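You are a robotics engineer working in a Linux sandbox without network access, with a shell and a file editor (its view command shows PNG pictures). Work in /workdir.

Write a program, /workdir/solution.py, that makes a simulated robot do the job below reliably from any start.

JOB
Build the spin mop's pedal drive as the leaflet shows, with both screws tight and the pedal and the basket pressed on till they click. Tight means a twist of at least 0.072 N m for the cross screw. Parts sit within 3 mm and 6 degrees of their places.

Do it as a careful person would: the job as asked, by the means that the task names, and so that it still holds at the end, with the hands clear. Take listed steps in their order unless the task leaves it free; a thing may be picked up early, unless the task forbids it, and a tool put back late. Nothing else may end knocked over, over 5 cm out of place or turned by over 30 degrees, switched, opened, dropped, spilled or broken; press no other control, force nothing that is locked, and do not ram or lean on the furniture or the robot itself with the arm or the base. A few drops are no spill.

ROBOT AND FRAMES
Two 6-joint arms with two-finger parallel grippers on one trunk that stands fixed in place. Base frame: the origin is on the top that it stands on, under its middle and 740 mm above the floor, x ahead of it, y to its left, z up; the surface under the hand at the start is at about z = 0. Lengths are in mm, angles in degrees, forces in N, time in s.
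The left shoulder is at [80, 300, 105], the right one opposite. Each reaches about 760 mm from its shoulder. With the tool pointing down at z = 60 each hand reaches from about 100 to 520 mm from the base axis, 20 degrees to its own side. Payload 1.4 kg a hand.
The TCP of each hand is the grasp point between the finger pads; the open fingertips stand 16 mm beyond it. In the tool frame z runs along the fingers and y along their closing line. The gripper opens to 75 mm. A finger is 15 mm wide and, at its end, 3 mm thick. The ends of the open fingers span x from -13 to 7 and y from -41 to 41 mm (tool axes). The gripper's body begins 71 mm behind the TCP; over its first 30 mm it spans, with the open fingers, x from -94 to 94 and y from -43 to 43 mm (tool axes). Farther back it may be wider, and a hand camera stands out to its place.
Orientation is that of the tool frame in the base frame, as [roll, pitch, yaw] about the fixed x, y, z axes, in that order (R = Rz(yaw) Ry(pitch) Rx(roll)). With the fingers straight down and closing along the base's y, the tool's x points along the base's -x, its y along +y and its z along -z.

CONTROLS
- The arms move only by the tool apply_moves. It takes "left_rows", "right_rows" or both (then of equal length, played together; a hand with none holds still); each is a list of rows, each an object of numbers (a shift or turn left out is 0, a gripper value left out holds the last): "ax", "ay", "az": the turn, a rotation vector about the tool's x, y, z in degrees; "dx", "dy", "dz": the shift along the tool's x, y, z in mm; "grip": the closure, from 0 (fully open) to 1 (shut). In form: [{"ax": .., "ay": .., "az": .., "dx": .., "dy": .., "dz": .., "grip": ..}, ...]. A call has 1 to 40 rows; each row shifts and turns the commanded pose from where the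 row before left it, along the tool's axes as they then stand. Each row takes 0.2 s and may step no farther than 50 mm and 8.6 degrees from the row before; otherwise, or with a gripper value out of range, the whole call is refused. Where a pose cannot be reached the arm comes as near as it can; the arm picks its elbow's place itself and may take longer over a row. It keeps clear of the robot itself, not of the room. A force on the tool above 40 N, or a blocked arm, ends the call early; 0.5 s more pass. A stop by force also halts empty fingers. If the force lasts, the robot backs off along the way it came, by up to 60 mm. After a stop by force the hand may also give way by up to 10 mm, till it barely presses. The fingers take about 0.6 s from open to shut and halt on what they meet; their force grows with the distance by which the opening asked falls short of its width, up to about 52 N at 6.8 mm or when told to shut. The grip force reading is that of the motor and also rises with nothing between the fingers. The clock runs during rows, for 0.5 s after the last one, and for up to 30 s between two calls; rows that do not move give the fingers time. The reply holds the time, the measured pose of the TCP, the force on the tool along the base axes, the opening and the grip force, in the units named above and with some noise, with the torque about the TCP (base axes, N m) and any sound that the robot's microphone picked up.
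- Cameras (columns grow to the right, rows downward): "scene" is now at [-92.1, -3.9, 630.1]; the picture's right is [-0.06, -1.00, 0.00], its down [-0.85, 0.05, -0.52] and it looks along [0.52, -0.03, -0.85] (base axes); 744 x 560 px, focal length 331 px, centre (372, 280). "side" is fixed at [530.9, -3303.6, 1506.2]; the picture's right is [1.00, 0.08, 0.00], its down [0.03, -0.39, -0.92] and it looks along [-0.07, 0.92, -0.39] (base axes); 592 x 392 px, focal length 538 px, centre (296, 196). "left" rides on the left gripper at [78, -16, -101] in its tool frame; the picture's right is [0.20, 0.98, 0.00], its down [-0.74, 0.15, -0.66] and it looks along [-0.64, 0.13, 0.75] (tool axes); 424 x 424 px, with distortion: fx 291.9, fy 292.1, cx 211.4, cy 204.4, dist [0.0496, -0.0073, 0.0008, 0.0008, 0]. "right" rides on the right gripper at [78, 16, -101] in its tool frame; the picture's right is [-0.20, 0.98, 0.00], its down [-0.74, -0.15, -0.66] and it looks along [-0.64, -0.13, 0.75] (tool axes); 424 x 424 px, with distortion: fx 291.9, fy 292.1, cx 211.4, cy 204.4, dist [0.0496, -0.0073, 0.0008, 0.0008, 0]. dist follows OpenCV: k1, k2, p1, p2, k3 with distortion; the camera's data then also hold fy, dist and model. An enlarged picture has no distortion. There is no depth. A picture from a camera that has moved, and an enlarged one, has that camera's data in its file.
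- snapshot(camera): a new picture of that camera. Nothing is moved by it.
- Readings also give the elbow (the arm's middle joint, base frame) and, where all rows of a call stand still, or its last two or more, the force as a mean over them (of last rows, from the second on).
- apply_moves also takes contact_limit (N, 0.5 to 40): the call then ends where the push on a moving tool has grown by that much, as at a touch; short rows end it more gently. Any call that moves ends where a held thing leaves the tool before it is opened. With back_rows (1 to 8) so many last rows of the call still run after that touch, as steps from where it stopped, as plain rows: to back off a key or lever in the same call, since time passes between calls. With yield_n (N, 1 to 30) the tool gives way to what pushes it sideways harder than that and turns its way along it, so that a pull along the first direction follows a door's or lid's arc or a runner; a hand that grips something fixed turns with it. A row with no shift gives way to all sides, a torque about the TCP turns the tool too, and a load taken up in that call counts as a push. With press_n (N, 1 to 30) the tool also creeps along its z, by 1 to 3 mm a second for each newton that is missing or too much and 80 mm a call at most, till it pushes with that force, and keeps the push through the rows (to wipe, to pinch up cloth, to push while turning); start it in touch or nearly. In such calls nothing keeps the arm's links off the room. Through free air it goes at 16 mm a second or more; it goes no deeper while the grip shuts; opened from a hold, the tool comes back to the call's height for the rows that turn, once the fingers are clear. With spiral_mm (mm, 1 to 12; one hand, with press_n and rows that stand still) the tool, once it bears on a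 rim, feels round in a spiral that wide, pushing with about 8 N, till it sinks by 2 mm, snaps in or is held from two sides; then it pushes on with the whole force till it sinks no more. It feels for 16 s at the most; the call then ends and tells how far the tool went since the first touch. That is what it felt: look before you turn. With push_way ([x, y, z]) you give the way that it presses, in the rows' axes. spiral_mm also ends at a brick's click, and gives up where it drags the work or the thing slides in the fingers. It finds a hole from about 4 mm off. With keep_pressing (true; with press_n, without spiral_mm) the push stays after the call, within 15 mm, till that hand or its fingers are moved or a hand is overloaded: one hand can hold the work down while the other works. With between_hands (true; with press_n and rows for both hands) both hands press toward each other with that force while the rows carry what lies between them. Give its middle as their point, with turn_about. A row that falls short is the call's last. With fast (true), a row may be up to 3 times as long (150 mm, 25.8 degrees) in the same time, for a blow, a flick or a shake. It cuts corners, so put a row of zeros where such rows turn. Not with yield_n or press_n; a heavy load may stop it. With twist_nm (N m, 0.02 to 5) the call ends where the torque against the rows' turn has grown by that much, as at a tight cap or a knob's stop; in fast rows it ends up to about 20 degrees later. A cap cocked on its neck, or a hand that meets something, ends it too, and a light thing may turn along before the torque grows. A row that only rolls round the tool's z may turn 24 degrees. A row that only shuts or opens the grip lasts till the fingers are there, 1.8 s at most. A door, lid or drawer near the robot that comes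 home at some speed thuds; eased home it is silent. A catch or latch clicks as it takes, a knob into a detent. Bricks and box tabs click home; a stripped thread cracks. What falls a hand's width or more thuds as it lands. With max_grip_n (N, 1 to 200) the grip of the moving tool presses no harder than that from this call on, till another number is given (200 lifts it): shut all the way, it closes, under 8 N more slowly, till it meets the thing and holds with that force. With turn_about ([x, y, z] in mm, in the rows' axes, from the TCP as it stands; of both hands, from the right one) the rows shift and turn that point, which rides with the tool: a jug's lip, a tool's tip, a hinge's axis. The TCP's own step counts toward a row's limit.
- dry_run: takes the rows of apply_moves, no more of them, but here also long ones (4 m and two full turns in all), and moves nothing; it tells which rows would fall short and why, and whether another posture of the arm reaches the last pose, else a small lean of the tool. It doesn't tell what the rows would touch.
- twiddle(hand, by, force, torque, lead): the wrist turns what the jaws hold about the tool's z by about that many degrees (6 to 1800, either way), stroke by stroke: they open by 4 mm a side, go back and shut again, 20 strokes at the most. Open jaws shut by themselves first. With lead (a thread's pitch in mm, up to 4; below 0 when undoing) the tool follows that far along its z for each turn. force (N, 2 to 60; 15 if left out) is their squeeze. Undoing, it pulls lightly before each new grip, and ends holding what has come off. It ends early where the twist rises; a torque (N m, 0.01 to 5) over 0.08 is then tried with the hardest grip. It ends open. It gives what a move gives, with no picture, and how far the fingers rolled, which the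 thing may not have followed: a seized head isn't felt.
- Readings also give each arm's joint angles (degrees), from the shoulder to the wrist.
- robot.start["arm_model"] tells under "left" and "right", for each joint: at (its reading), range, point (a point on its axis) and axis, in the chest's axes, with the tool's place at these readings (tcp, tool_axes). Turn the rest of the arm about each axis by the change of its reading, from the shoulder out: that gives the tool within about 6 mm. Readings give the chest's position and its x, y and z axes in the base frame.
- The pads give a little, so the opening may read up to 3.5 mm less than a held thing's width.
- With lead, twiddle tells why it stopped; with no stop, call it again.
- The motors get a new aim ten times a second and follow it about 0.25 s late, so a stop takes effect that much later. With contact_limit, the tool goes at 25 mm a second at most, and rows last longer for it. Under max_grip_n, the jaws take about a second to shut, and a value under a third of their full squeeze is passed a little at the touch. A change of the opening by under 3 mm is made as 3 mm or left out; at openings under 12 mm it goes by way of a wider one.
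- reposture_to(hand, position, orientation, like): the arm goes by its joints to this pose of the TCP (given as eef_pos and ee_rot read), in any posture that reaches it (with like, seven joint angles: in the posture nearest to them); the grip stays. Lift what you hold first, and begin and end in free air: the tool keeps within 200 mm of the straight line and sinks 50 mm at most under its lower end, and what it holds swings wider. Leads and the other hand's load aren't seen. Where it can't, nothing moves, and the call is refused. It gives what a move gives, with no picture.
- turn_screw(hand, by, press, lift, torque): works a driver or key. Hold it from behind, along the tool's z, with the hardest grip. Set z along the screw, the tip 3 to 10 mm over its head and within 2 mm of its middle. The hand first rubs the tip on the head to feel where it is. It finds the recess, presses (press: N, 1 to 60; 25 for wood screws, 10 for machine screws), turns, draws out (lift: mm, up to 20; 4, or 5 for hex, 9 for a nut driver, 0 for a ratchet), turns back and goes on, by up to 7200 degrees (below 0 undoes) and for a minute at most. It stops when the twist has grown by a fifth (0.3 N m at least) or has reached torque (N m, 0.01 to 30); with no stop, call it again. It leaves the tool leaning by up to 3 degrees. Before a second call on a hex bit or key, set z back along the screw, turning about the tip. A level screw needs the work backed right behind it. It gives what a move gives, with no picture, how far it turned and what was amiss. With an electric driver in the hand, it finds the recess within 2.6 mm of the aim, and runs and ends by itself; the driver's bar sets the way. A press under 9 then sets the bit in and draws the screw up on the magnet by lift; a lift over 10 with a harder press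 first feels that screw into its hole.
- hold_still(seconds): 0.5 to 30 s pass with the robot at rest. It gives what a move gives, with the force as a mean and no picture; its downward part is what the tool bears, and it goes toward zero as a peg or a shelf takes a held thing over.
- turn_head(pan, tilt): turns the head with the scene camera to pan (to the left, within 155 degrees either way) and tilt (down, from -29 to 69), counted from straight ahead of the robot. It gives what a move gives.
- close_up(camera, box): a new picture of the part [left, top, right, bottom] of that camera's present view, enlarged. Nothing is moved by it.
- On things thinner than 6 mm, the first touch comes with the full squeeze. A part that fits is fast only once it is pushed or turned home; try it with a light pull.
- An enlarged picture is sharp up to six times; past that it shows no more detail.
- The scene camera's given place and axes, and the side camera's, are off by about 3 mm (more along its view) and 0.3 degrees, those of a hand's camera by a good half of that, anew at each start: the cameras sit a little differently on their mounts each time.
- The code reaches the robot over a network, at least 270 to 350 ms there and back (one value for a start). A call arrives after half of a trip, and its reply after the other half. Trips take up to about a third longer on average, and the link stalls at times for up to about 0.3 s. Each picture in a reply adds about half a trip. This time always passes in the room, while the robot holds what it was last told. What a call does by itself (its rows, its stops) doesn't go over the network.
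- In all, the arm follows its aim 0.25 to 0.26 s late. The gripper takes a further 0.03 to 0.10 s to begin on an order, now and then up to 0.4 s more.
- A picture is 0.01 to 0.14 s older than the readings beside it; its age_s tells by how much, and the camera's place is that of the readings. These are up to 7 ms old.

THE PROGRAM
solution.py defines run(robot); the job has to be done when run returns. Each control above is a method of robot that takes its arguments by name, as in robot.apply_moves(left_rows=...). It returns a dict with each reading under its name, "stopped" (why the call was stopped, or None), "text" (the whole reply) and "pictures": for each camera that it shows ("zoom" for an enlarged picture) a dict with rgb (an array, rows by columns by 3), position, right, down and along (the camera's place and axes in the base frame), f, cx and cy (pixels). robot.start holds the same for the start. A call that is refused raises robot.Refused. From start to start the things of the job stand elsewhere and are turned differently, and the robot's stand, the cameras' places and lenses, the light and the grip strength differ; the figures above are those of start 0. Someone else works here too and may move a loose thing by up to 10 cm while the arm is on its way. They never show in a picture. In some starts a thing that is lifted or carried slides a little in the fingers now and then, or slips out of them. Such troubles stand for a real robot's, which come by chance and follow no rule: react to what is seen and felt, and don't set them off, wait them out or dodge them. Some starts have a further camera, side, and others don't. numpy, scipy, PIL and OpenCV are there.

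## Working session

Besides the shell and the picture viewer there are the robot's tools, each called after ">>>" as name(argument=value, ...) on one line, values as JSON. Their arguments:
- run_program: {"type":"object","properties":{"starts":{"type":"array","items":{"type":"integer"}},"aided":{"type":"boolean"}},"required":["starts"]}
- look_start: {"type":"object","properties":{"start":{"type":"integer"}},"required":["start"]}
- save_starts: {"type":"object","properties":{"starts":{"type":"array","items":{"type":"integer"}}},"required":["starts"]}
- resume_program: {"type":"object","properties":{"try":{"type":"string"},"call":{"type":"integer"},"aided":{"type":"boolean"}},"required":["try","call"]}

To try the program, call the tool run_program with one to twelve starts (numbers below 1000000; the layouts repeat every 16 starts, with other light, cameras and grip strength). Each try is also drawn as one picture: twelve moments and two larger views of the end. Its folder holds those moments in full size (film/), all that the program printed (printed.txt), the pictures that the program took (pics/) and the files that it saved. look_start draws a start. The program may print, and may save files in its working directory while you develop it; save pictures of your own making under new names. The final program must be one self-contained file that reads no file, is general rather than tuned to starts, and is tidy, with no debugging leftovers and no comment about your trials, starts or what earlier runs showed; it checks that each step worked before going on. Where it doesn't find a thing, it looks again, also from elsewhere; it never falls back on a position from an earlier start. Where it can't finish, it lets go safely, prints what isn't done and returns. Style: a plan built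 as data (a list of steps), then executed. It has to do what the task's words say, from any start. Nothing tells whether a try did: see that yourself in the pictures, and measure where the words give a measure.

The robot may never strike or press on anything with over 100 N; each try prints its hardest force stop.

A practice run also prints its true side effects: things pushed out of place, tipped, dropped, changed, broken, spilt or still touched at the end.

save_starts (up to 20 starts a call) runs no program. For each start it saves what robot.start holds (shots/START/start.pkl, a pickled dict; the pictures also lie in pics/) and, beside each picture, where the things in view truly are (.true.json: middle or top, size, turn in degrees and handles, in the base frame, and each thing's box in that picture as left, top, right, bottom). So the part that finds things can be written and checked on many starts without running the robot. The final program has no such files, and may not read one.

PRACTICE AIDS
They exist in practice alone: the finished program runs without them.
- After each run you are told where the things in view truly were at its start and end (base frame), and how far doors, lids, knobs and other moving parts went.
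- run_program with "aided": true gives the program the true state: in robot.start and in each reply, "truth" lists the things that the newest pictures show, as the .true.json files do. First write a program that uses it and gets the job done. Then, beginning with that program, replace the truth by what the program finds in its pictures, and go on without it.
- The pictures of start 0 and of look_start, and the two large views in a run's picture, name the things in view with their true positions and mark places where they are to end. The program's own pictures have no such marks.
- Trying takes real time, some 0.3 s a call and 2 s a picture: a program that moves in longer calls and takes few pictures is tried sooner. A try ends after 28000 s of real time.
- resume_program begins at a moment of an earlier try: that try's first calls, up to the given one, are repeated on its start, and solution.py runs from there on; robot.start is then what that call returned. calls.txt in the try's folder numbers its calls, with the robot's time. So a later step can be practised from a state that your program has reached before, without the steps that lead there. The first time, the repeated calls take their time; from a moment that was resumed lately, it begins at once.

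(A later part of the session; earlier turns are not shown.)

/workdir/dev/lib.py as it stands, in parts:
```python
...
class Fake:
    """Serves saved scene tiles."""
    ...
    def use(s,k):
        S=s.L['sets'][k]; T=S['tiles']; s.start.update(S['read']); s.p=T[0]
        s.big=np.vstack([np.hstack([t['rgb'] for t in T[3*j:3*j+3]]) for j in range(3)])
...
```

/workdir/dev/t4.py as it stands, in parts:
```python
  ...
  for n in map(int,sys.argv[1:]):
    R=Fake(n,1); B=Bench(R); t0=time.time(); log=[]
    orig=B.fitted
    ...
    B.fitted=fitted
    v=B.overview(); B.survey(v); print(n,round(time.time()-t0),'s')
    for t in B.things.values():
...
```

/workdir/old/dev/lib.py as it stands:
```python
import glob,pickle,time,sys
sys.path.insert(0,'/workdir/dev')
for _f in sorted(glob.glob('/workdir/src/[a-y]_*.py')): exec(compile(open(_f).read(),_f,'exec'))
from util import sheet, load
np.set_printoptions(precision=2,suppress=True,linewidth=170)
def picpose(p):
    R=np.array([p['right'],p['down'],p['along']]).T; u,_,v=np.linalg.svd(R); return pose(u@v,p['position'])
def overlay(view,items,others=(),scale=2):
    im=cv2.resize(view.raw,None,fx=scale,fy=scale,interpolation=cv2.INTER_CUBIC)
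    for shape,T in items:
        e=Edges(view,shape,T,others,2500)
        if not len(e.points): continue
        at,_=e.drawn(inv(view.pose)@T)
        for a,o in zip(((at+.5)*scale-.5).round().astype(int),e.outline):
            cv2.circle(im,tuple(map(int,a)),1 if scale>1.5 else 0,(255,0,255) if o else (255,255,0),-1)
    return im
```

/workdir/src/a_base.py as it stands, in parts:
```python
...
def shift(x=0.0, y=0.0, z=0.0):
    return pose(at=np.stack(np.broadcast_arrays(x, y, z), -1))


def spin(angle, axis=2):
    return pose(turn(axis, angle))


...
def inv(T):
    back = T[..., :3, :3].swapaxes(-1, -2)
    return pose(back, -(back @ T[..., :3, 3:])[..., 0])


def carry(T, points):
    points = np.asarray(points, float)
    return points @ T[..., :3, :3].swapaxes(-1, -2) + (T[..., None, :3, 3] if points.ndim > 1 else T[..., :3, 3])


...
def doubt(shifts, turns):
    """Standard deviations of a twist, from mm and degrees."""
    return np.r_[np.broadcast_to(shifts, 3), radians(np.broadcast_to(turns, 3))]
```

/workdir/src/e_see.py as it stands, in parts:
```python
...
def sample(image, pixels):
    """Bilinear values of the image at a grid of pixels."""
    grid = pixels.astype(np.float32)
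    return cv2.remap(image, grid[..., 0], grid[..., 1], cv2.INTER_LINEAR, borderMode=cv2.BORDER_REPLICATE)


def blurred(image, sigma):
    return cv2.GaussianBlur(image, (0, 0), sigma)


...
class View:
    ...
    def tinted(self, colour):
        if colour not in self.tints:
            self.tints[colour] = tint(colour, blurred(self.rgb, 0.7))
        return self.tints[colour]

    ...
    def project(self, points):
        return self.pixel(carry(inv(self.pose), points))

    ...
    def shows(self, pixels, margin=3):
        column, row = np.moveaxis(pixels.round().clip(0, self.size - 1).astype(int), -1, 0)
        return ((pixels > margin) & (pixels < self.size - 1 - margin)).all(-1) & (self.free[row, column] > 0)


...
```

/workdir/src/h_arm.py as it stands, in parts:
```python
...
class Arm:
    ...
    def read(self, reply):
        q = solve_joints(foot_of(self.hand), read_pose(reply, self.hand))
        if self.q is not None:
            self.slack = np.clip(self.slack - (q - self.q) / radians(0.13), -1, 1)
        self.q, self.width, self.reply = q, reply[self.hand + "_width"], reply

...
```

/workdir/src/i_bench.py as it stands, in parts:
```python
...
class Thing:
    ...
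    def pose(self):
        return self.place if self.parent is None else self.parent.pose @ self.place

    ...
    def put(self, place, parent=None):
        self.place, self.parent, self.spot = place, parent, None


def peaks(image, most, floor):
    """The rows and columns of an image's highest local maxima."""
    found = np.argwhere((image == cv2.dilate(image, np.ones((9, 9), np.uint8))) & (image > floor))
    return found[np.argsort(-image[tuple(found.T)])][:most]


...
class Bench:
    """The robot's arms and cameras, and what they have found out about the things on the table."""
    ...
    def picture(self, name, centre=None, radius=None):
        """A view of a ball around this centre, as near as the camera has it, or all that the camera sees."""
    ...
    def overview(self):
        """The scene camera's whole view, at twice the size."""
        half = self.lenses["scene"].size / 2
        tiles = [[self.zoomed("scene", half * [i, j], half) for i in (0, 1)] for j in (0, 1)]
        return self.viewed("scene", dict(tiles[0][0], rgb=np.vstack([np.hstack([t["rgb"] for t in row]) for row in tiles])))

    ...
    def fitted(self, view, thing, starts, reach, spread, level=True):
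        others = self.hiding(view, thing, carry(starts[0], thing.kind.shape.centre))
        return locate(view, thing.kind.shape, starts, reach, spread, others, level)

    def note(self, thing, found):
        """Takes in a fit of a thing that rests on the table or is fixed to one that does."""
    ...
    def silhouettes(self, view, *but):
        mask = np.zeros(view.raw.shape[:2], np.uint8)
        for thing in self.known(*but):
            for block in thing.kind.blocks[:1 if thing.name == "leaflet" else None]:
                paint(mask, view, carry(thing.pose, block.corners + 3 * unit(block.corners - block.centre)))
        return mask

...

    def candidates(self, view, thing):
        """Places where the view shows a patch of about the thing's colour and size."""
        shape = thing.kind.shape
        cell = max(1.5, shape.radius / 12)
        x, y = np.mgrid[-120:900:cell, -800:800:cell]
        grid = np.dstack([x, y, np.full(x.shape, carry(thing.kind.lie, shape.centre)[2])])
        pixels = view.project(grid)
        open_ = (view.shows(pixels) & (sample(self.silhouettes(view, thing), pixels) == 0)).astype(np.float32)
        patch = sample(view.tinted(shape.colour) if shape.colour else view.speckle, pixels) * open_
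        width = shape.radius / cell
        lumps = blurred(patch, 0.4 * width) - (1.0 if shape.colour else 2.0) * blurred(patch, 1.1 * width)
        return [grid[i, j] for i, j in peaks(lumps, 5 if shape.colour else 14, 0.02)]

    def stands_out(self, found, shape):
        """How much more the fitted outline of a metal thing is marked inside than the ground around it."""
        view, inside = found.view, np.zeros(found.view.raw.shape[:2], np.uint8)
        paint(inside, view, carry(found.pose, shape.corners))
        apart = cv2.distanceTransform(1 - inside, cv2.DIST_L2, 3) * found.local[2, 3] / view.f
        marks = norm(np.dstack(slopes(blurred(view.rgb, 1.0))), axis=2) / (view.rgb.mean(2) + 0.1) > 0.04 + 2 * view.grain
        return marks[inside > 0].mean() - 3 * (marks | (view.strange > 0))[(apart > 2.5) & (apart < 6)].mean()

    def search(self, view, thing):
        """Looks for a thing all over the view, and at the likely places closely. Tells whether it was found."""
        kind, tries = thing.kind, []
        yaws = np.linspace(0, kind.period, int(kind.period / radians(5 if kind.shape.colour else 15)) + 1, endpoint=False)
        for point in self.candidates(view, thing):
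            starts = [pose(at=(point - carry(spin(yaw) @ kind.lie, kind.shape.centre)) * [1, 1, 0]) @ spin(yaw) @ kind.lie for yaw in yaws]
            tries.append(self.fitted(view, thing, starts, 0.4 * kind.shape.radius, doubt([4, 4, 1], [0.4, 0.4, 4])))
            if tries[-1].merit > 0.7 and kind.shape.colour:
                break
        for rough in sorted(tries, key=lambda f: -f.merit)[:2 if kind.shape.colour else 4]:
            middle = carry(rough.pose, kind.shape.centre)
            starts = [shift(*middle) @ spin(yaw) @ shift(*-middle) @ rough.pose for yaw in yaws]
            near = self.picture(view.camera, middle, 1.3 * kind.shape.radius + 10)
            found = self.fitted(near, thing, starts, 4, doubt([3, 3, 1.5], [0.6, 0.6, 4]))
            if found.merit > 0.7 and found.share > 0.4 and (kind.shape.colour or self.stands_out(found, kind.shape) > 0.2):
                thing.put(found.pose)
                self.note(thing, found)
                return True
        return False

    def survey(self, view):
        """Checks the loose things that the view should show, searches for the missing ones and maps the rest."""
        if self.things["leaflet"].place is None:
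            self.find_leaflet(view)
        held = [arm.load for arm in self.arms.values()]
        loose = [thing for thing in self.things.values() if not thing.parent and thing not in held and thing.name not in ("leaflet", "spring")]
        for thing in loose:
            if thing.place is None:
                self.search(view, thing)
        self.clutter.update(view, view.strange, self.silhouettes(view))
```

View /workdir/pics/a.png

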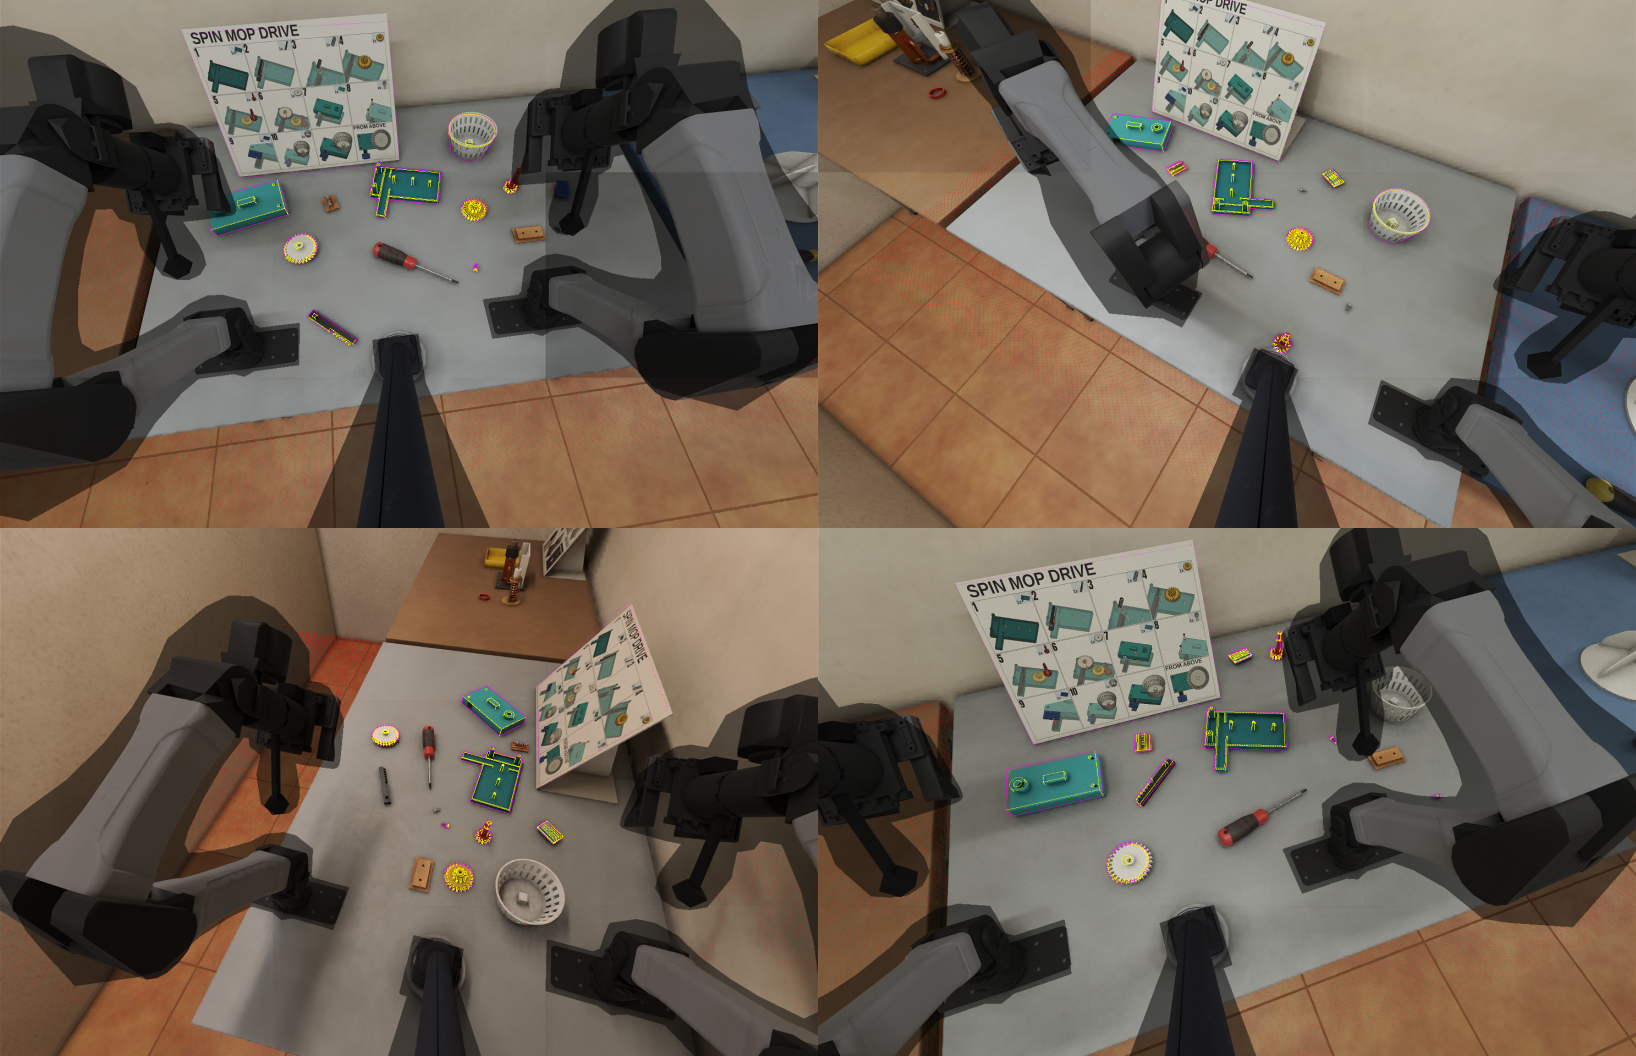

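```bash
cd /workdir && python - <<'EOF'
s=open('src/i_bench.py').read()
a=s.index('    def candidates'); b=s.index('    def stands_out')
s=s[:a]+'''    def table_top(self, view, grid):
        """Which points of a level grid the view shows on the table: within the hull of the grey ground before the wall."""
        pixels = view.project(grid)
        seen = view.shows(pixels) & (carry(inv(self.things["leaflet"].pose), grid)[..., 1] < 100)
        grey = cv2.erode((seen & (sample(view.strange, pixels) == 0)).astype(np.uint8), np.ones((5, 5)))
        _, labels, stats, _ = cv2.connectedComponentsWithStats(grey)
        hull, areas = np.zeros_like(grey), stats[:, cv2.CC_STAT_AREA] * (np.arange(len(stats)) > 0)
        if areas.any():
            cv2.fillConvexPoly(hull, cv2.convexHull(cv2.findNonZero((areas > 0.2 * areas.max())[labels].astype(np.uint8))), 1)
        return seen & (hull > 0)

    def candidates(self, view, thing):
        """Places where the view shows a patch of about the thing's colour and size."""
        shape = thing.kind.shape
        cell = max(1.5, shape.radius / 12)
        x, y = np.mgrid[-120:900:cell, -800:800:cell]
        grid = np.dstack([x, y, np.full(x.shape, carry(thing.kind.lie, shape.centre)[2])])
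        pixels = view.project(grid)
        usable = self.table_top(view, grid) & (sample(self.silhouettes(view, thing), pixels) == 0)
        patch = sample(view.tinted(shape.colour) if shape.colour else view.speckle, pixels)
        if shape.colour == "white":
            patch = np.maximum(patch - 0.35, sample(view.speckle, pixels))
        width = shape.radius / cell
        crowd = blurred(patch if shape.colour else np.maximum(patch, sample(view.strange, pixels)), 1.1 * width)
        lumps = blurred(patch * usable, 0.4 * width) - (0.8 if shape.colour else 1.5) * crowd
        return [grid[i, j] for i, j in peaks(lumps * usable, 6, 0.03)]

'''+s[b:]
a=s.index('    def search'); b=s.index('    def survey')
s=s[:a]+'''    def search(self, view, thing):
        """Looks for a thing all over the view, and at the likely places closely. Tells whether it was found."""
        kind, metal = thing.kind, thing.kind.shape.colour is None
        turns = spin(np.linspace(0, kind.period, int(kind.period / radians(15 if metal else 5)) + 1, endpoint=False))
        centre = carry(kind.lie, kind.shape.centre) * [1, 1, 0]
        for point in self.candidates(view, thing):
            rough = self.fitted(view, thing, shift(*point[:2]) @ turns @ pose(at=-centre) @ kind.lie, 0.4 * kind.shape.radius,
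                                doubt([4, 4, 1], [0.4, 0.4, 4]))
            if rough.merit < (0.4 if metal else 0.55):
                continue
            middle = carry(rough.pose, kind.shape.centre)
            near = self.picture(view.camera, middle, 1.3 * kind.shape.radius + 10)
            starts = shift(*middle) @ (turns if metal else turns[:1]) @ shift(*-middle) @ rough.pose
            found = self.fitted(near, thing, starts, 4, doubt([3, 3, 1.5], [0.6, 0.6, 4]))
            if found.share > 0.4 and (found.merit > 0.6 and self.stands_out(found, kind.shape) > 0.25 if metal else found.merit > 0.7):
                thing.put(found.pose)
                self.note(thing, found)
                return True
        return False

'''+s[b:]
open('src/i_bench.py','w').write(s)
s=open('dev/t4.py').read()
s=s.replace("R=Fake(n,1); B=Bench(R);","R=Fake(n,0); B=Bench(R);").replace("v=B.overview(); B.survey(v);","v=B.overview(); B.survey(v); R.use(1); [a.read(R.start) for a in B.arms.values()]; log+=[(t,0,-1,0) for t in B.things if B.things[t].place is None]; v=B.overview(); B.survey(v);")
open('dev/t4.py','w').write(s)
EOF
cd dev && (python t4.py 16 17 18 19 > /tmp/o1 & python t4.py 20 21 22 23 >/tmp/o2; wait); cat /tmp/o1 /tmp/o2
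```

```text
16 15 s
 | leafle 9/0 1.00 | housin 2/-0 0.91 z0.98(1.00) | cover 1/0 0.98 z0.99(0.97) | basket 2/-3 0.18 0.84 z0.87(0.70) | white  0/0 0.90 z0.87(1.00) | yellow 1/-0 0.94 z0.86(1.00) | spindl 2/-31 0.89 z0.86(1.00) | bar 1/-0 0.48 0.96 z0.94(1.00) | pedal MISSING -1.00 | rest 1/-0 0.63 z0.63(1.00) 0.93 z0.92(1.00) | screw  2/-35 z0.60(0.18) z0.92(0.90) | screw  MISSING z0.62(0.20) z0.69(-0.31) z0.72(-0.22) z0.58(-0.28) z0.85(-0.05) z0.83(-0.05) z0.62(0.17) z0.67(-0.29) z0.60(-0.44) z0.44(-1.09) z0.55(-0.56) z0.59(-0.68)
17 18 s
 | leafle ? 1.00 | housin 5/-0 0.53 0.92 z0.97(1.00) | cover 6/-1 0.98 z0.95(0.94) | basket 3/0 0.83 z0.85(1.00) | white  MISSING 0.18 0.16 0.20 0.14 0.06 0.16 -1.00 0.06 0.17 0.19 0.16 0.08 0.18 | yellow 2/32 0.93 z0.87(1.00) | spindl 1/-1 0.86 z0.89(1.00) | bar MISSING 0.44 0.73 z0.61(0.63) 0.57 z0.32(0.39) 0.21 0.56 z0.35(0.13) 0.67 z0.37(0.56) -1.00 0.62 z0.19(0.25) 0.42 | pedal 4/-0 0.89 z0.78(1.00) | rest 4/-0 0.61 z0.62(1.00) 0.59 z0.63(1.00) 0.89 z0.85(1.00) | screw  1/34 z0.91(0.77) | screw  3/34 z0.90(0.77)
18 15 s
 | leafle 9/0 1.00 | housin 3/-0 0.91 z0.97(1.00) | cover 3/-0 0.98 z0.97(1.00) | basket 2/0 0.15 0.17 0.27 0.74 z0.72(0.50) | white  2/-0 0.81 z0.84(1.00) | yellow 2/-65 0.92 z0.40(0.64) 0.34 0.32 0.14 -1.00 0.91 z0.84(0.76) | spindl 2/-30 0.92 z0.82(1.00) | bar 2/-0 0.46 0.89 z0.94(1.00) | pedal 2/-0 0.87 z0.68(0.92) -1.00 0.88 z0.79(1.00) | rest 2/-0 0.70 z0.37(0.77) 0.60 z0.42(1.00) 0.95 z0.91(1.00) | screw  110/-11 z0.49(-0.03) z0.64(0.44) | screw  1/-35 z0.49(-0.02) z0.91(0.81)
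19 14 s
 | leafle 9/-1 0.98 | housin 4/-0 0.89 z0.97(1.00) | cover 3/-0 0.99 z0.98(0.83) | basket MISSING 0.19 0.20 0.27 0.17 0.12 0.12 -1.00 0.26 0.12 | white  4/0 0.88 z0.83(1.00) | yellow 5/-0 0.93 z0.87(1.00) | spindl 5/0 0.26 0.35 -1.00 0.90 z0.91(1.00) | bar 5/-0 0.44 0.92 z0.94(1.00) | pedal 6/-0 0.81 z0.84(1.00) | rest 5/-0 0.71 z0.69(0.73) 0.95 z0.86(1.00) | screw  5/-34 z0.75(0.55) | screw  198/-24 z0.67(0.43)
20 13 s
 | leafle 16/1 0.98 | housin 2/1 0.47 0.87 z0.96(1.00) | cover 3/1 0.98 z0.92(1.00) | basket 4/1 0.30 0.91 z0.80(1.00) | white  MISSING 0.26 0.13 0.22 0.21 0.13 0.25 -1.00 0.18 0.18 0.20 0.21 0.07 0.07 | yellow 3/1 0.90 z0.82(1.00) | spindl 4/0 0.91 z0.89(1.00) | bar 3/0 0.86 z0.86(1.00) | pedal 4/0 0.75 z0.83(1.00) | rest 3/0 0.67 z0.63(1.00) 0.74 z0.62(1.00) 0.83 z0.85(1.00) | screw  3/35 z0.85(0.72) | screw  3/32 z0.77(0.64)
21 13 s
 | leafle 5/0 1.00 | housin 3/-0 0.95 z0.98(1.00) | cover 1/0 0.94 z0.95(0.99) | basket 3/30 0.14 0.13 0.29 0.27 0.16 0.12 -1.00 0.29 0.89 z0.82(0.41) | white  1/0 0.89 z0.87(1.00) | yellow 1/33 0.93 z0.85(1.00) | spindl 2/-30 0.90 z0.91(0.74) | bar 1/0 0.48 0.86 z0.92(1.00) | pedal 4/1 0.90 z0.76(1.00) | rest 1/0 0.60 z0.58(1.00) 0.60 z0.59(0.97) 0.95 z0.93(1.00) | screw  2/34 z0.90(0.88) | screw  38/-43 z0.70(0.46)
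22 15 s
 | leafle 7/-1 1.00 | housin 4/0 0.45 0.93 z0.98(1.00) | cover 2/0 0.99 z0.99(1.00) | basket MISSING 0.10 0.19 0.25 0.31 -1.00 0.25 0.09 0.11 | white  2/-0 0.87 z0.87(1.00) | yellow 3/-33 0.91 z0.85(0.85) | spindl 2/-0 0.30 0.29 -1.00 0.87 z0.86(0.89) | bar 1/-0 0.38 0.95 z0.92(1.00) | pedal 3/-0 0.88 z0.78(0.54) | rest 1/0 0.96 z0.90(1.00) | screw  2/35 z0.91(0.75) | screw  152/-44 z0.60(0.36)
23 13 s
 | leafle 9/-4 0.92 | housin 2/0 0.91 z0.98(1.00) | cover 2/-0 0.94 z0.94(0.74) | basket 4/2 0.11 0.83 z0.78(0.89) | white  MISSING 0.19 0.21 0.10 0.08 0.10 0.06 -1.00 0.16 0.22 0.33 0.18 0.12 0.17 | yellow 2/32 0.94 z0.81(1.00) | spindl 3/30 0.92 z0.81(1.00) | bar 2/0 0.45 0.92 z0.94(1.00) | pedal 4/-0 0.81 z0.88(1.00) | rest 3/-1 0.61 z0.48(1.00) 0.61 z0.63(1.00) 0.95 z0.94(1.00) | screw  3/-34 z0.83(0.79) | screw  96/-27 z0.65(0.51)
```

```bash
cd /workdir && ls -la . src dev && wc -l src/*.py && cat src/a_base.py src/b_kin.py src/c_shape.py
```

```text
.:
total 52
drwxr-xr-x  9 agent agent 4096 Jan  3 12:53 .
drwxr-xr-x 22 root  root  4096 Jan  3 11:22 ..
drwxr-xr-x  2 agent agent 4096 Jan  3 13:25 dev
-rw-r--r--  1 agent agent  899 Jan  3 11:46 k0.py
-rw-r--r--  1 agent agent  544 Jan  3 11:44 mont.py
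drwxr-xr-x  4 agent agent 4096 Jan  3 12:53 old
drwxr-xr-x  2 agent agent 4096 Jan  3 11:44 pics
drwxr-xr-x 27 agent agent 4096 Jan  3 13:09 runs
drwxr-xr-x 18 agent agent 4096 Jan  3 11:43 shots
-rw-r--r--  1 agent agent 7004 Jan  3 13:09 solution.py
drwxr-xr-x  2 agent agent 4096 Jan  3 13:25 src
drwxr-xr-x  3 agent agent 4096 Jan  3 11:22 start0

dev:
total 256
drwxr-xr-x 2 agent agent  4096 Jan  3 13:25 .
drwxr-xr-x 9 agent agent  4096 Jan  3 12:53 ..
-rw-r--r-- 1 agent agent  2815 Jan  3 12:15 ba.py
-rw-r--r-- 1 agent agent  1439 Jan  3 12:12 bp.py
-rw-r--r-- 1 agent agent 48842 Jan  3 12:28 cal.pkl
-rw-r--r-- 1 agent agent  1086 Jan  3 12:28 cal.py
-rw-r--r-- 1 agent agent  1311 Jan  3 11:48 e1.py
-rw-r--r-- 1 agent agent  3924 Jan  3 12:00 e2.py
-rw-r--r-- 1 agent agent  2985 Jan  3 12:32 e3.py
-rw-r--r-- 1 agent agent  1170 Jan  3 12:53 e4.py
-rw-r--r-- 1 agent agent  1452 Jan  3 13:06 e5.py
-rw-r--r-- 1 agent agent  1367 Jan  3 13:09 e6.py
-rw-r--r-- 1 agent agent  1100 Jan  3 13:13 fr.py
-rw-r--r-- 1 agent agent  3453 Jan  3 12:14 geo.py
-rw-r--r-- 1 agent agent  2740 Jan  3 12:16 kc.py
-rw-r--r-- 1 agent agent  1980 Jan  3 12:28 kc2.py
-rw-r--r-- 1 agent agent  2464 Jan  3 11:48 kin0.py
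-rw-r--r-- 1 agent agent  2769 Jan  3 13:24 lib.py
-rw-r--r-- 1 agent agent  8779 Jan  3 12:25 parts.pkl
-rw-r--r-- 1 agent agent  3128 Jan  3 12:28 parts.py
-rw-r--r-- 1 agent agent  8775 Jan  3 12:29 parts2.pkl
-rw-r--r-- 1 agent agent  1748 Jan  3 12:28 parts2.py
-rw-r--r-- 1 agent agent   795 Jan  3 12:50 parts3.pkl
-rw-r--r-- 1 agent agent  2992 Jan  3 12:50 parts3.py
-rw-r--r-- 1 agent agent 22325 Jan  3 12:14 poses.pkl
-rw-r--r-- 1 agent agent 22325 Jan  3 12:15 poses2.pkl
-rw-r--r-- 1 agent agent   599 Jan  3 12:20 s1.py
-rw-r--r-- 1 agent agent   809 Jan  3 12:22 s2.py
-rw-r--r-- 1 agent agent   911 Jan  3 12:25 s3.py
-rw-r--r-- 1 agent agent   210 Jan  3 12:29 s4.py
-rw-r--r-- 1 agent agent   888 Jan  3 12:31 s5.py
-rw-r--r-- 1 agent agent   186 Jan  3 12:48 s6.py
-rw-r--r-- 1 agent agent   487 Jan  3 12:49 s7.py
-rw-r--r-- 1 agent agent   865 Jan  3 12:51 s8.py
-rw-r--r-- 1 agent agent   720 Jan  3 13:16 t1.py
-rw-r--r-- 1 agent agent  1046 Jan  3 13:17 t2.py
-rw-r--r-- 1 agent agent  1665 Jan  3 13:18 t3.py
-rw-r--r-- 1 agent agent  1939 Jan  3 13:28 t4.py
-rw-r--r-- 1 agent agent   753 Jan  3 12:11 util.py

src:
total 88
drwxr-xr-x 2 agent agent  4096 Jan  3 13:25 .
drwxr-xr-x 9 agent agent  4096 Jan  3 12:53 ..
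-rw-r--r-- 1 agent agent  3012 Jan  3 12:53 a_base.py
-rw-r--r-- 1 agent agent  2625 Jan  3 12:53 b_kin.py
-rw-r--r-- 1 agent agent  5405 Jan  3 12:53 c_shape.py
-rw-r--r-- 1 agent agent  7700 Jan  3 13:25 d_parts.py
-rw-r--r-- 1 agent agent 14352 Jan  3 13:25 e_see.py
-rw-r--r-- 1 agent agent  5141 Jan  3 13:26 f_body.py
-rw-r--r-- 1 agent agent  4847 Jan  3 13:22 g_model.py
-rw-r--r-- 1 agent agent  5532 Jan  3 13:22 h_arm.py
-rw-r--r-- 1 agent agent 13141 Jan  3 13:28 i_bench.py
  112 src/a_base.py
   58 src/b_kin.py
  124 src/c_shape.py
  153 src/d_parts.py
  269 src/e_see.py
   92 src/f_body.py
   98 src/g_model.py
  110 src/h_arm.py
  228 src/i_bench.py
 1244 total
"""Builds the spin mop's pedal drive with two arms, a head camera and two hand cameras.

Things are found by fitting their edges in the pictures. The same fits calibrate the arms as the work goes on.
Lengths are in mm and angles in radians, unless a name or a comment says otherwise.
"""
from dataclasses import dataclass, field
from functools import cached_property
from itertools import count, product

import cv2
import numpy as np
from numpy import cos, degrees, pi, radians, sin
from numpy.linalg import norm
from scipy.ndimage import gaussian_filter1d
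from scipy.spatial.transform import Rotation


class Trouble(Exception):
    """Something did not work out; the text says what."""


# ---------------------------------------------------------------- poses

X, Y, UP = np.eye(3)


def turn(axis, angle):
    """Rotation matrices about x, y or z (0, 1, 2), for one angle or an array of them."""
    R = np.zeros(np.shape(angle) + (3, 3))
    i, j = (axis + 1) % 3, (axis + 2) % 3
    R[..., axis, axis] = 1
    R[..., i, i] = R[..., j, j] = cos(angle)
    R[..., j, i], R[..., i, j] = sin(angle), -sin(angle)
    return R


def pose(rot=np.eye(3), at=(0, 0, 0)):
    T = np.zeros(np.broadcast_shapes(np.shape(rot)[:-2], np.shape(at)[:-1]) + (4, 4))
    T[..., :3, :3], T[..., :3, 3], T[..., 3, 3] = rot, at, 1
    return T


def shift(x=0.0, y=0.0, z=0.0):
    return pose(at=np.stack(np.broadcast_arrays(x, y, z), -1))


def spin(angle, axis=2):
    return pose(turn(axis, angle))


def flat(x, y, yaw):
    return shift(x, y) @ spin(yaw)


def raised(T, height):
    return shift(z=height) @ T


def inv(T):
    back = T[..., :3, :3].swapaxes(-1, -2)
    return pose(back, -(back @ T[..., :3, 3:])[..., 0])


def carry(T, points):
    points = np.asarray(points, float)
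    return points @ T[..., :3, :3].swapaxes(-1, -2) + (T[..., None, :3, 3] if points.ndim > 1 else T[..., :3, 3])


def unit(v):
    return v / (norm(v, axis=-1, keepdims=True) + 1e-12)


def wrap(angle, period=2 * pi):
    return (angle + period / 2) % period - period / 2


def yaw_of(T):
    return np.arctan2(T[..., 1, 0] - T[..., 0, 1], T[..., 0, 0] + T[..., 1, 1])


def lean_of(T):
    return np.arccos(np.clip(T[..., 2, 2], -1, 1))


def levelled(T):
    return flat(T[0, 3], T[1, 3], yaw_of(T))


def from_twist(x):
    """The pose for a shift x[:3] and a rotation vector x[3:]."""
    return pose(cv2.Rodrigues(np.array(x[3:6], float))[0], x[:3])


def to_twist(T):
    return np.concatenate([T[..., :3, 3], Rotation.from_matrix(T[..., :3, :3]).as_rotvec()], -1)


def blend(A, B, share):
    return A @ from_twist(to_twist(inv(A) @ B) * share)


def adjoint(T):
    """Turns a twist in the frame T into the same twist in the frame that T is given in."""
    R = T[:3, :3]
    return np.block([[R, np.cross(T[:3, 3], R.T).T], [np.zeros((3, 3)), R]])


def doubt(shifts, turns):
    """Standard deviations of a twist, from mm and degrees."""
    return np.r_[np.broadcast_to(shifts, 3), radians(np.broadcast_to(turns, 3))]


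# ---------------------------------------------------------------- the arms' kinematics
# Joints: base yaw, shoulder, elbow, wrist pitch, wrist swing, roll. All zero: upper arm up, forearm level, tool down.

SIDES = {"left": 1, "right": -1}
DOWN = np.diag([-1.0, 1.0, -1.0])
UPPER_ARM, FOREARM, WRIST_DROP = 264.0, np.array([245.0, 0.0, 60.0]), 74.0
WRIST_TO_TCP = np.array([-44.0, 0.0, -166.3])
LINKS = np.array([[0, 0, 105], [20, 0, 0], [0, 0, UPPER_ARM], FOREARM, [0, 0, -WRIST_DROP], [0, 0, 0]])
AXES = (2, 1, 1, 1, 0, 2)
LOWEST, HIGHEST = radians([-148, -88, -88, -178, -88, -118]), radians([148, 118, 85, -2, 88, 118])


def foot_of(hand):
    return shift(60, 300 * SIDES[hand])


def chain(foot, q):
    """The frames of the six joints and of the tool, for one posture or an array of them."""
    frames = [foot]
    for j in range(6):
        frames.append(frames[-1] @ pose(turn(AXES[j], q[..., j]), LINKS[j]))
    return frames[1:] + [frames[-1] @ pose(DOWN, WRIST_TO_TCP)]


def solve_joints(foot, tool):
    """The elbow-up posture for tool poses; not a number where they are too far away."""
    local = inv(foot) @ tool
    R = local[..., :3, :3] @ DOWN
    wrist = local[..., :3, 3] - R @ WRIST_TO_TCP - LINKS[0]
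    yaw = np.arctan2(wrist[..., 1], wrist[..., 0])
    M = turn(2, -yaw) @ R
    pitch = np.arctan2(M[..., 0, 2], M[..., 2, 2])
    out = np.hypot(wrist[..., 0], wrist[..., 1]) - LINKS[1, 0] + WRIST_DROP * sin(pitch)
    up = wrist[..., 2] + WRIST_DROP * cos(pitch)
    span = np.hypot(out, up)
    with np.errstate(invalid="ignore"):
        shoulder = np.arctan2(out, up) - np.arccos((UPPER_ARM ** 2 + span ** 2 - FOREARM @ FOREARM) / (2 * UPPER_ARM * span))
    elbow = wrap(np.arctan2(out - UPPER_ARM * sin(shoulder), up - UPPER_ARM * cos(shoulder))
                 - np.arctan2(FOREARM[0], FOREARM[2]) - shoulder)
    return np.stack([yaw, shoulder, elbow, pitch - shoulder - elbow, -np.arcsin(M[..., 1, 2].clip(-1, 1)),
                     np.arctan2(M[..., 1, 0], M[..., 1, 1])], -1)


def leeway(q):
    """How far postures stay from the joints' ends and from a stretched elbow; below zero where they cannot be had."""
    margins = np.concatenate([q - LOWEST, HIGHEST - q, q[..., 2:3] + radians(66)], -1)
    return np.nan_to_num(margins.min(-1), nan=-1.0)


def read_pose(reply, hand):
    return pose(Rotation.from_euler("xyz", reply[hand + "_ee_rot"], degrees=True).as_matrix(), reply[hand + "_eef_pos"])


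def picture_pose(picture):
    u, _, v = np.linalg.svd(np.array([picture["right"], picture["down"], picture["along"]], float).T)
    return pose(u @ v, picture["position"])


# ---------------------------------------------------------------- shapes and their edges

SHARP, SMOOTH, OPENING, WIRE = range(4)


class Solid:
    """A convex prism or frustum between two counter-clockwise outlines."""

    def __init__(self, low, high, z0, z1, sides=SHARP, edged=True, frame=np.eye(4)):
        n = len(low)
        a, b = carry(frame, np.c_[low, np.full(n, z0)]), carry(frame, np.c_[high, np.full(n, z1)])
        nxt, up = (np.arange(n) + 1) % n, frame[:3, 2]
        faces = unit(np.cross(a[nxt] - a + b[nxt] - b, b - a))
        self.corners = np.r_[a, b]
        self.normals = np.r_[faces, [up, -up]]
        self.offsets = (self.normals @ self.corners.T).max(1)
        self.centre = self.corners.mean(0)
        self.radius = norm(self.corners - self.centre, axis=1).max()
        self.edges = []
        for i in range(n if edged else 0):
            self.edges += [(a[i], a[nxt[i]], faces[i], -up, SHARP), (b[i], b[nxt[i]], faces[i], up, SHARP),
                           (a[i], b[i], faces[i - 1], faces[i], sides)]

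    def contains(self, points):
        return (points @ self.normals.T < self.offsets).all(1)

    def hides(self, points, ways):
        """Whether the ray from each point along its way meets the solid."""
        gap, rate = self.offsets - points @ self.normals.T, ways @ self.normals.T
        t = gap / np.where(np.abs(rate) < 1e-9, 1e-9, rate)
        return np.where(rate <= -1e-9, t, 0).max(1) < np.where(rate > -1e-9, t, np.inf).min(1) - 0.02


def rect(x0, x1, y0, y1):
    return np.array([[x0, y0], [x1, y0], [x1, y1], [x0, y1]], float)


def square(half):
    return rect(-half, half, -half, half)


def bevelled(half_x, half_y, bevel):
    x, y = half_x - bevel, half_y - bevel
    half = np.array([[x, -half_y], [half_x, -y], [half_x, y], [x, half_y]])
    return np.r_[half, -half]


def ring(x, y, r, n=24):
    a = np.arange(n) * 2 * pi / n
    return np.c_[x + r * cos(a), y + r * sin(a)]


def box(x0, x1, y0, y1, z0, z1, **options):
    return Solid(rect(x0, x1, y0, y1), rect(x0, x1, y0, y1), z0, z1, **options)


def cone(x, y, r0, r1, z0, z1, n=24, **options):
    return Solid(ring(x, y, r0, n), ring(x, y, r1, n), z0, z1, SMOOTH, **options)


def tooth(root, tip, widths=(2.1, 1.8, 0.7)):
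    """The outline of a tooth along +x, from its half widths at the root, the middle and the tip."""
    xs = [root - 0.6, (root + tip) / 2, tip]
    return np.array([[x, -w] for x, w in zip(xs, widths)] + [[x, w] for x, w in zip(xs[::-1], widths[::-1])])


def gear(teeth, z0, z1, phase=0.0):
    """A spur gear of module 2.5 with a tooth at the angle 'phase'."""
    root, tip = 1.25 * teeth - 2.85, 1.25 * teeth + 2.35
    outline = tooth(root, tip)
    return [cone(0, 0, root, root, z0, z1, 48)] + [
        Solid(outline, outline, z0, z1, frame=spin(phase + 2 * pi * k / teeth)) for k in range(teeth)]


def hole(x, y, z, r, n=24):
    """The edges of a round opening in a top face."""
    p = np.c_[ring(x, y, r, n), np.full(n, z)]
    return [(p[i - 1], p[i], unit([x, y, z] - (p[i - 1] + p[i]) / 2), UP, OPENING) for i in range(n)]


def wire(path, radius):
    """The two outlines of a round wire along a path."""
    return [(a, b, side * radius * UP, UP, WIRE) for a, b in zip(path, path[1:]) for side in (1, -1)]


class Shape:
    """A thing as a union of convex solids, with points spread along its edges; 'grain' is their spacing."""

    def __init__(self, solids, colour, grain, lines=()):
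        self.solids, self.colour, self.grain, self.lines = solids, colour, grain, list(lines)
        self.corners = np.concatenate([s.corners for s in solids] + [line[:2] for line in lines])
        self.centre = (self.corners.min(0) + self.corners.max(0)) / 2
        self.radius = norm(self.corners - self.centre, axis=1).max()
        self.centres, self.radii = np.reshape([s.centre for s in solids], (-1, 3)), np.array([s.radius for s in solids])

    def spread(self, edges):
        rows = []
        for a, b, n1, n2, kind in edges:
            n = max(1, round(norm(b - a) / self.grain))
            rows.append(np.c_[a + np.outer((np.arange(n) + 0.5) / n, b - a), np.tile(np.r_[unit(b - a), n1, n2, kind], (n, 1))])
        return np.concatenate(rows + [np.zeros((0, 13))])

    @cached_property
    def marks(self):
        """Of each edge point: its place, its tangent, the normals of its two faces and its kind."""
        rows = self.spread([edge for solid in self.solids for edge in solid.edges])
        n1, n2 = rows[:, 6:9], rows[:, 9:12]
        buried = np.zeros(len(rows), bool)
        for way, solid in product((n1 - 0.5 * n2, n2 - 0.5 * n1, n1 + n2), self.solids):
            buried |= solid.contains(rows[:, :3] + 0.05 * way)
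        rows = np.r_[rows[~buried], self.spread(self.lines)]
        return rows[:, :3], rows[:, 3:6], rows[:, 6:9], rows[:, 9:12], rows[:, 12]

    def hides(self, points, ways):
        hidden = np.zeros(len(points), bool)
        along = ways @ self.centres.T - (points * ways).sum(1)[:, None]
        apart = (points ** 2).sum(1)[:, None] - 2 * points @ self.centres.T + (self.centres ** 2).sum(1)
        near = (apart - along ** 2 < self.radii ** 2) & (along > -self.radii)
        for k in np.flatnonzero(near.any(0)):
            rays = np.flatnonzero(near[:, k] & ~hidden)
            hidden[rays] = self.solids[k].hides(points[rays], ways[rays])
        return hidden
```

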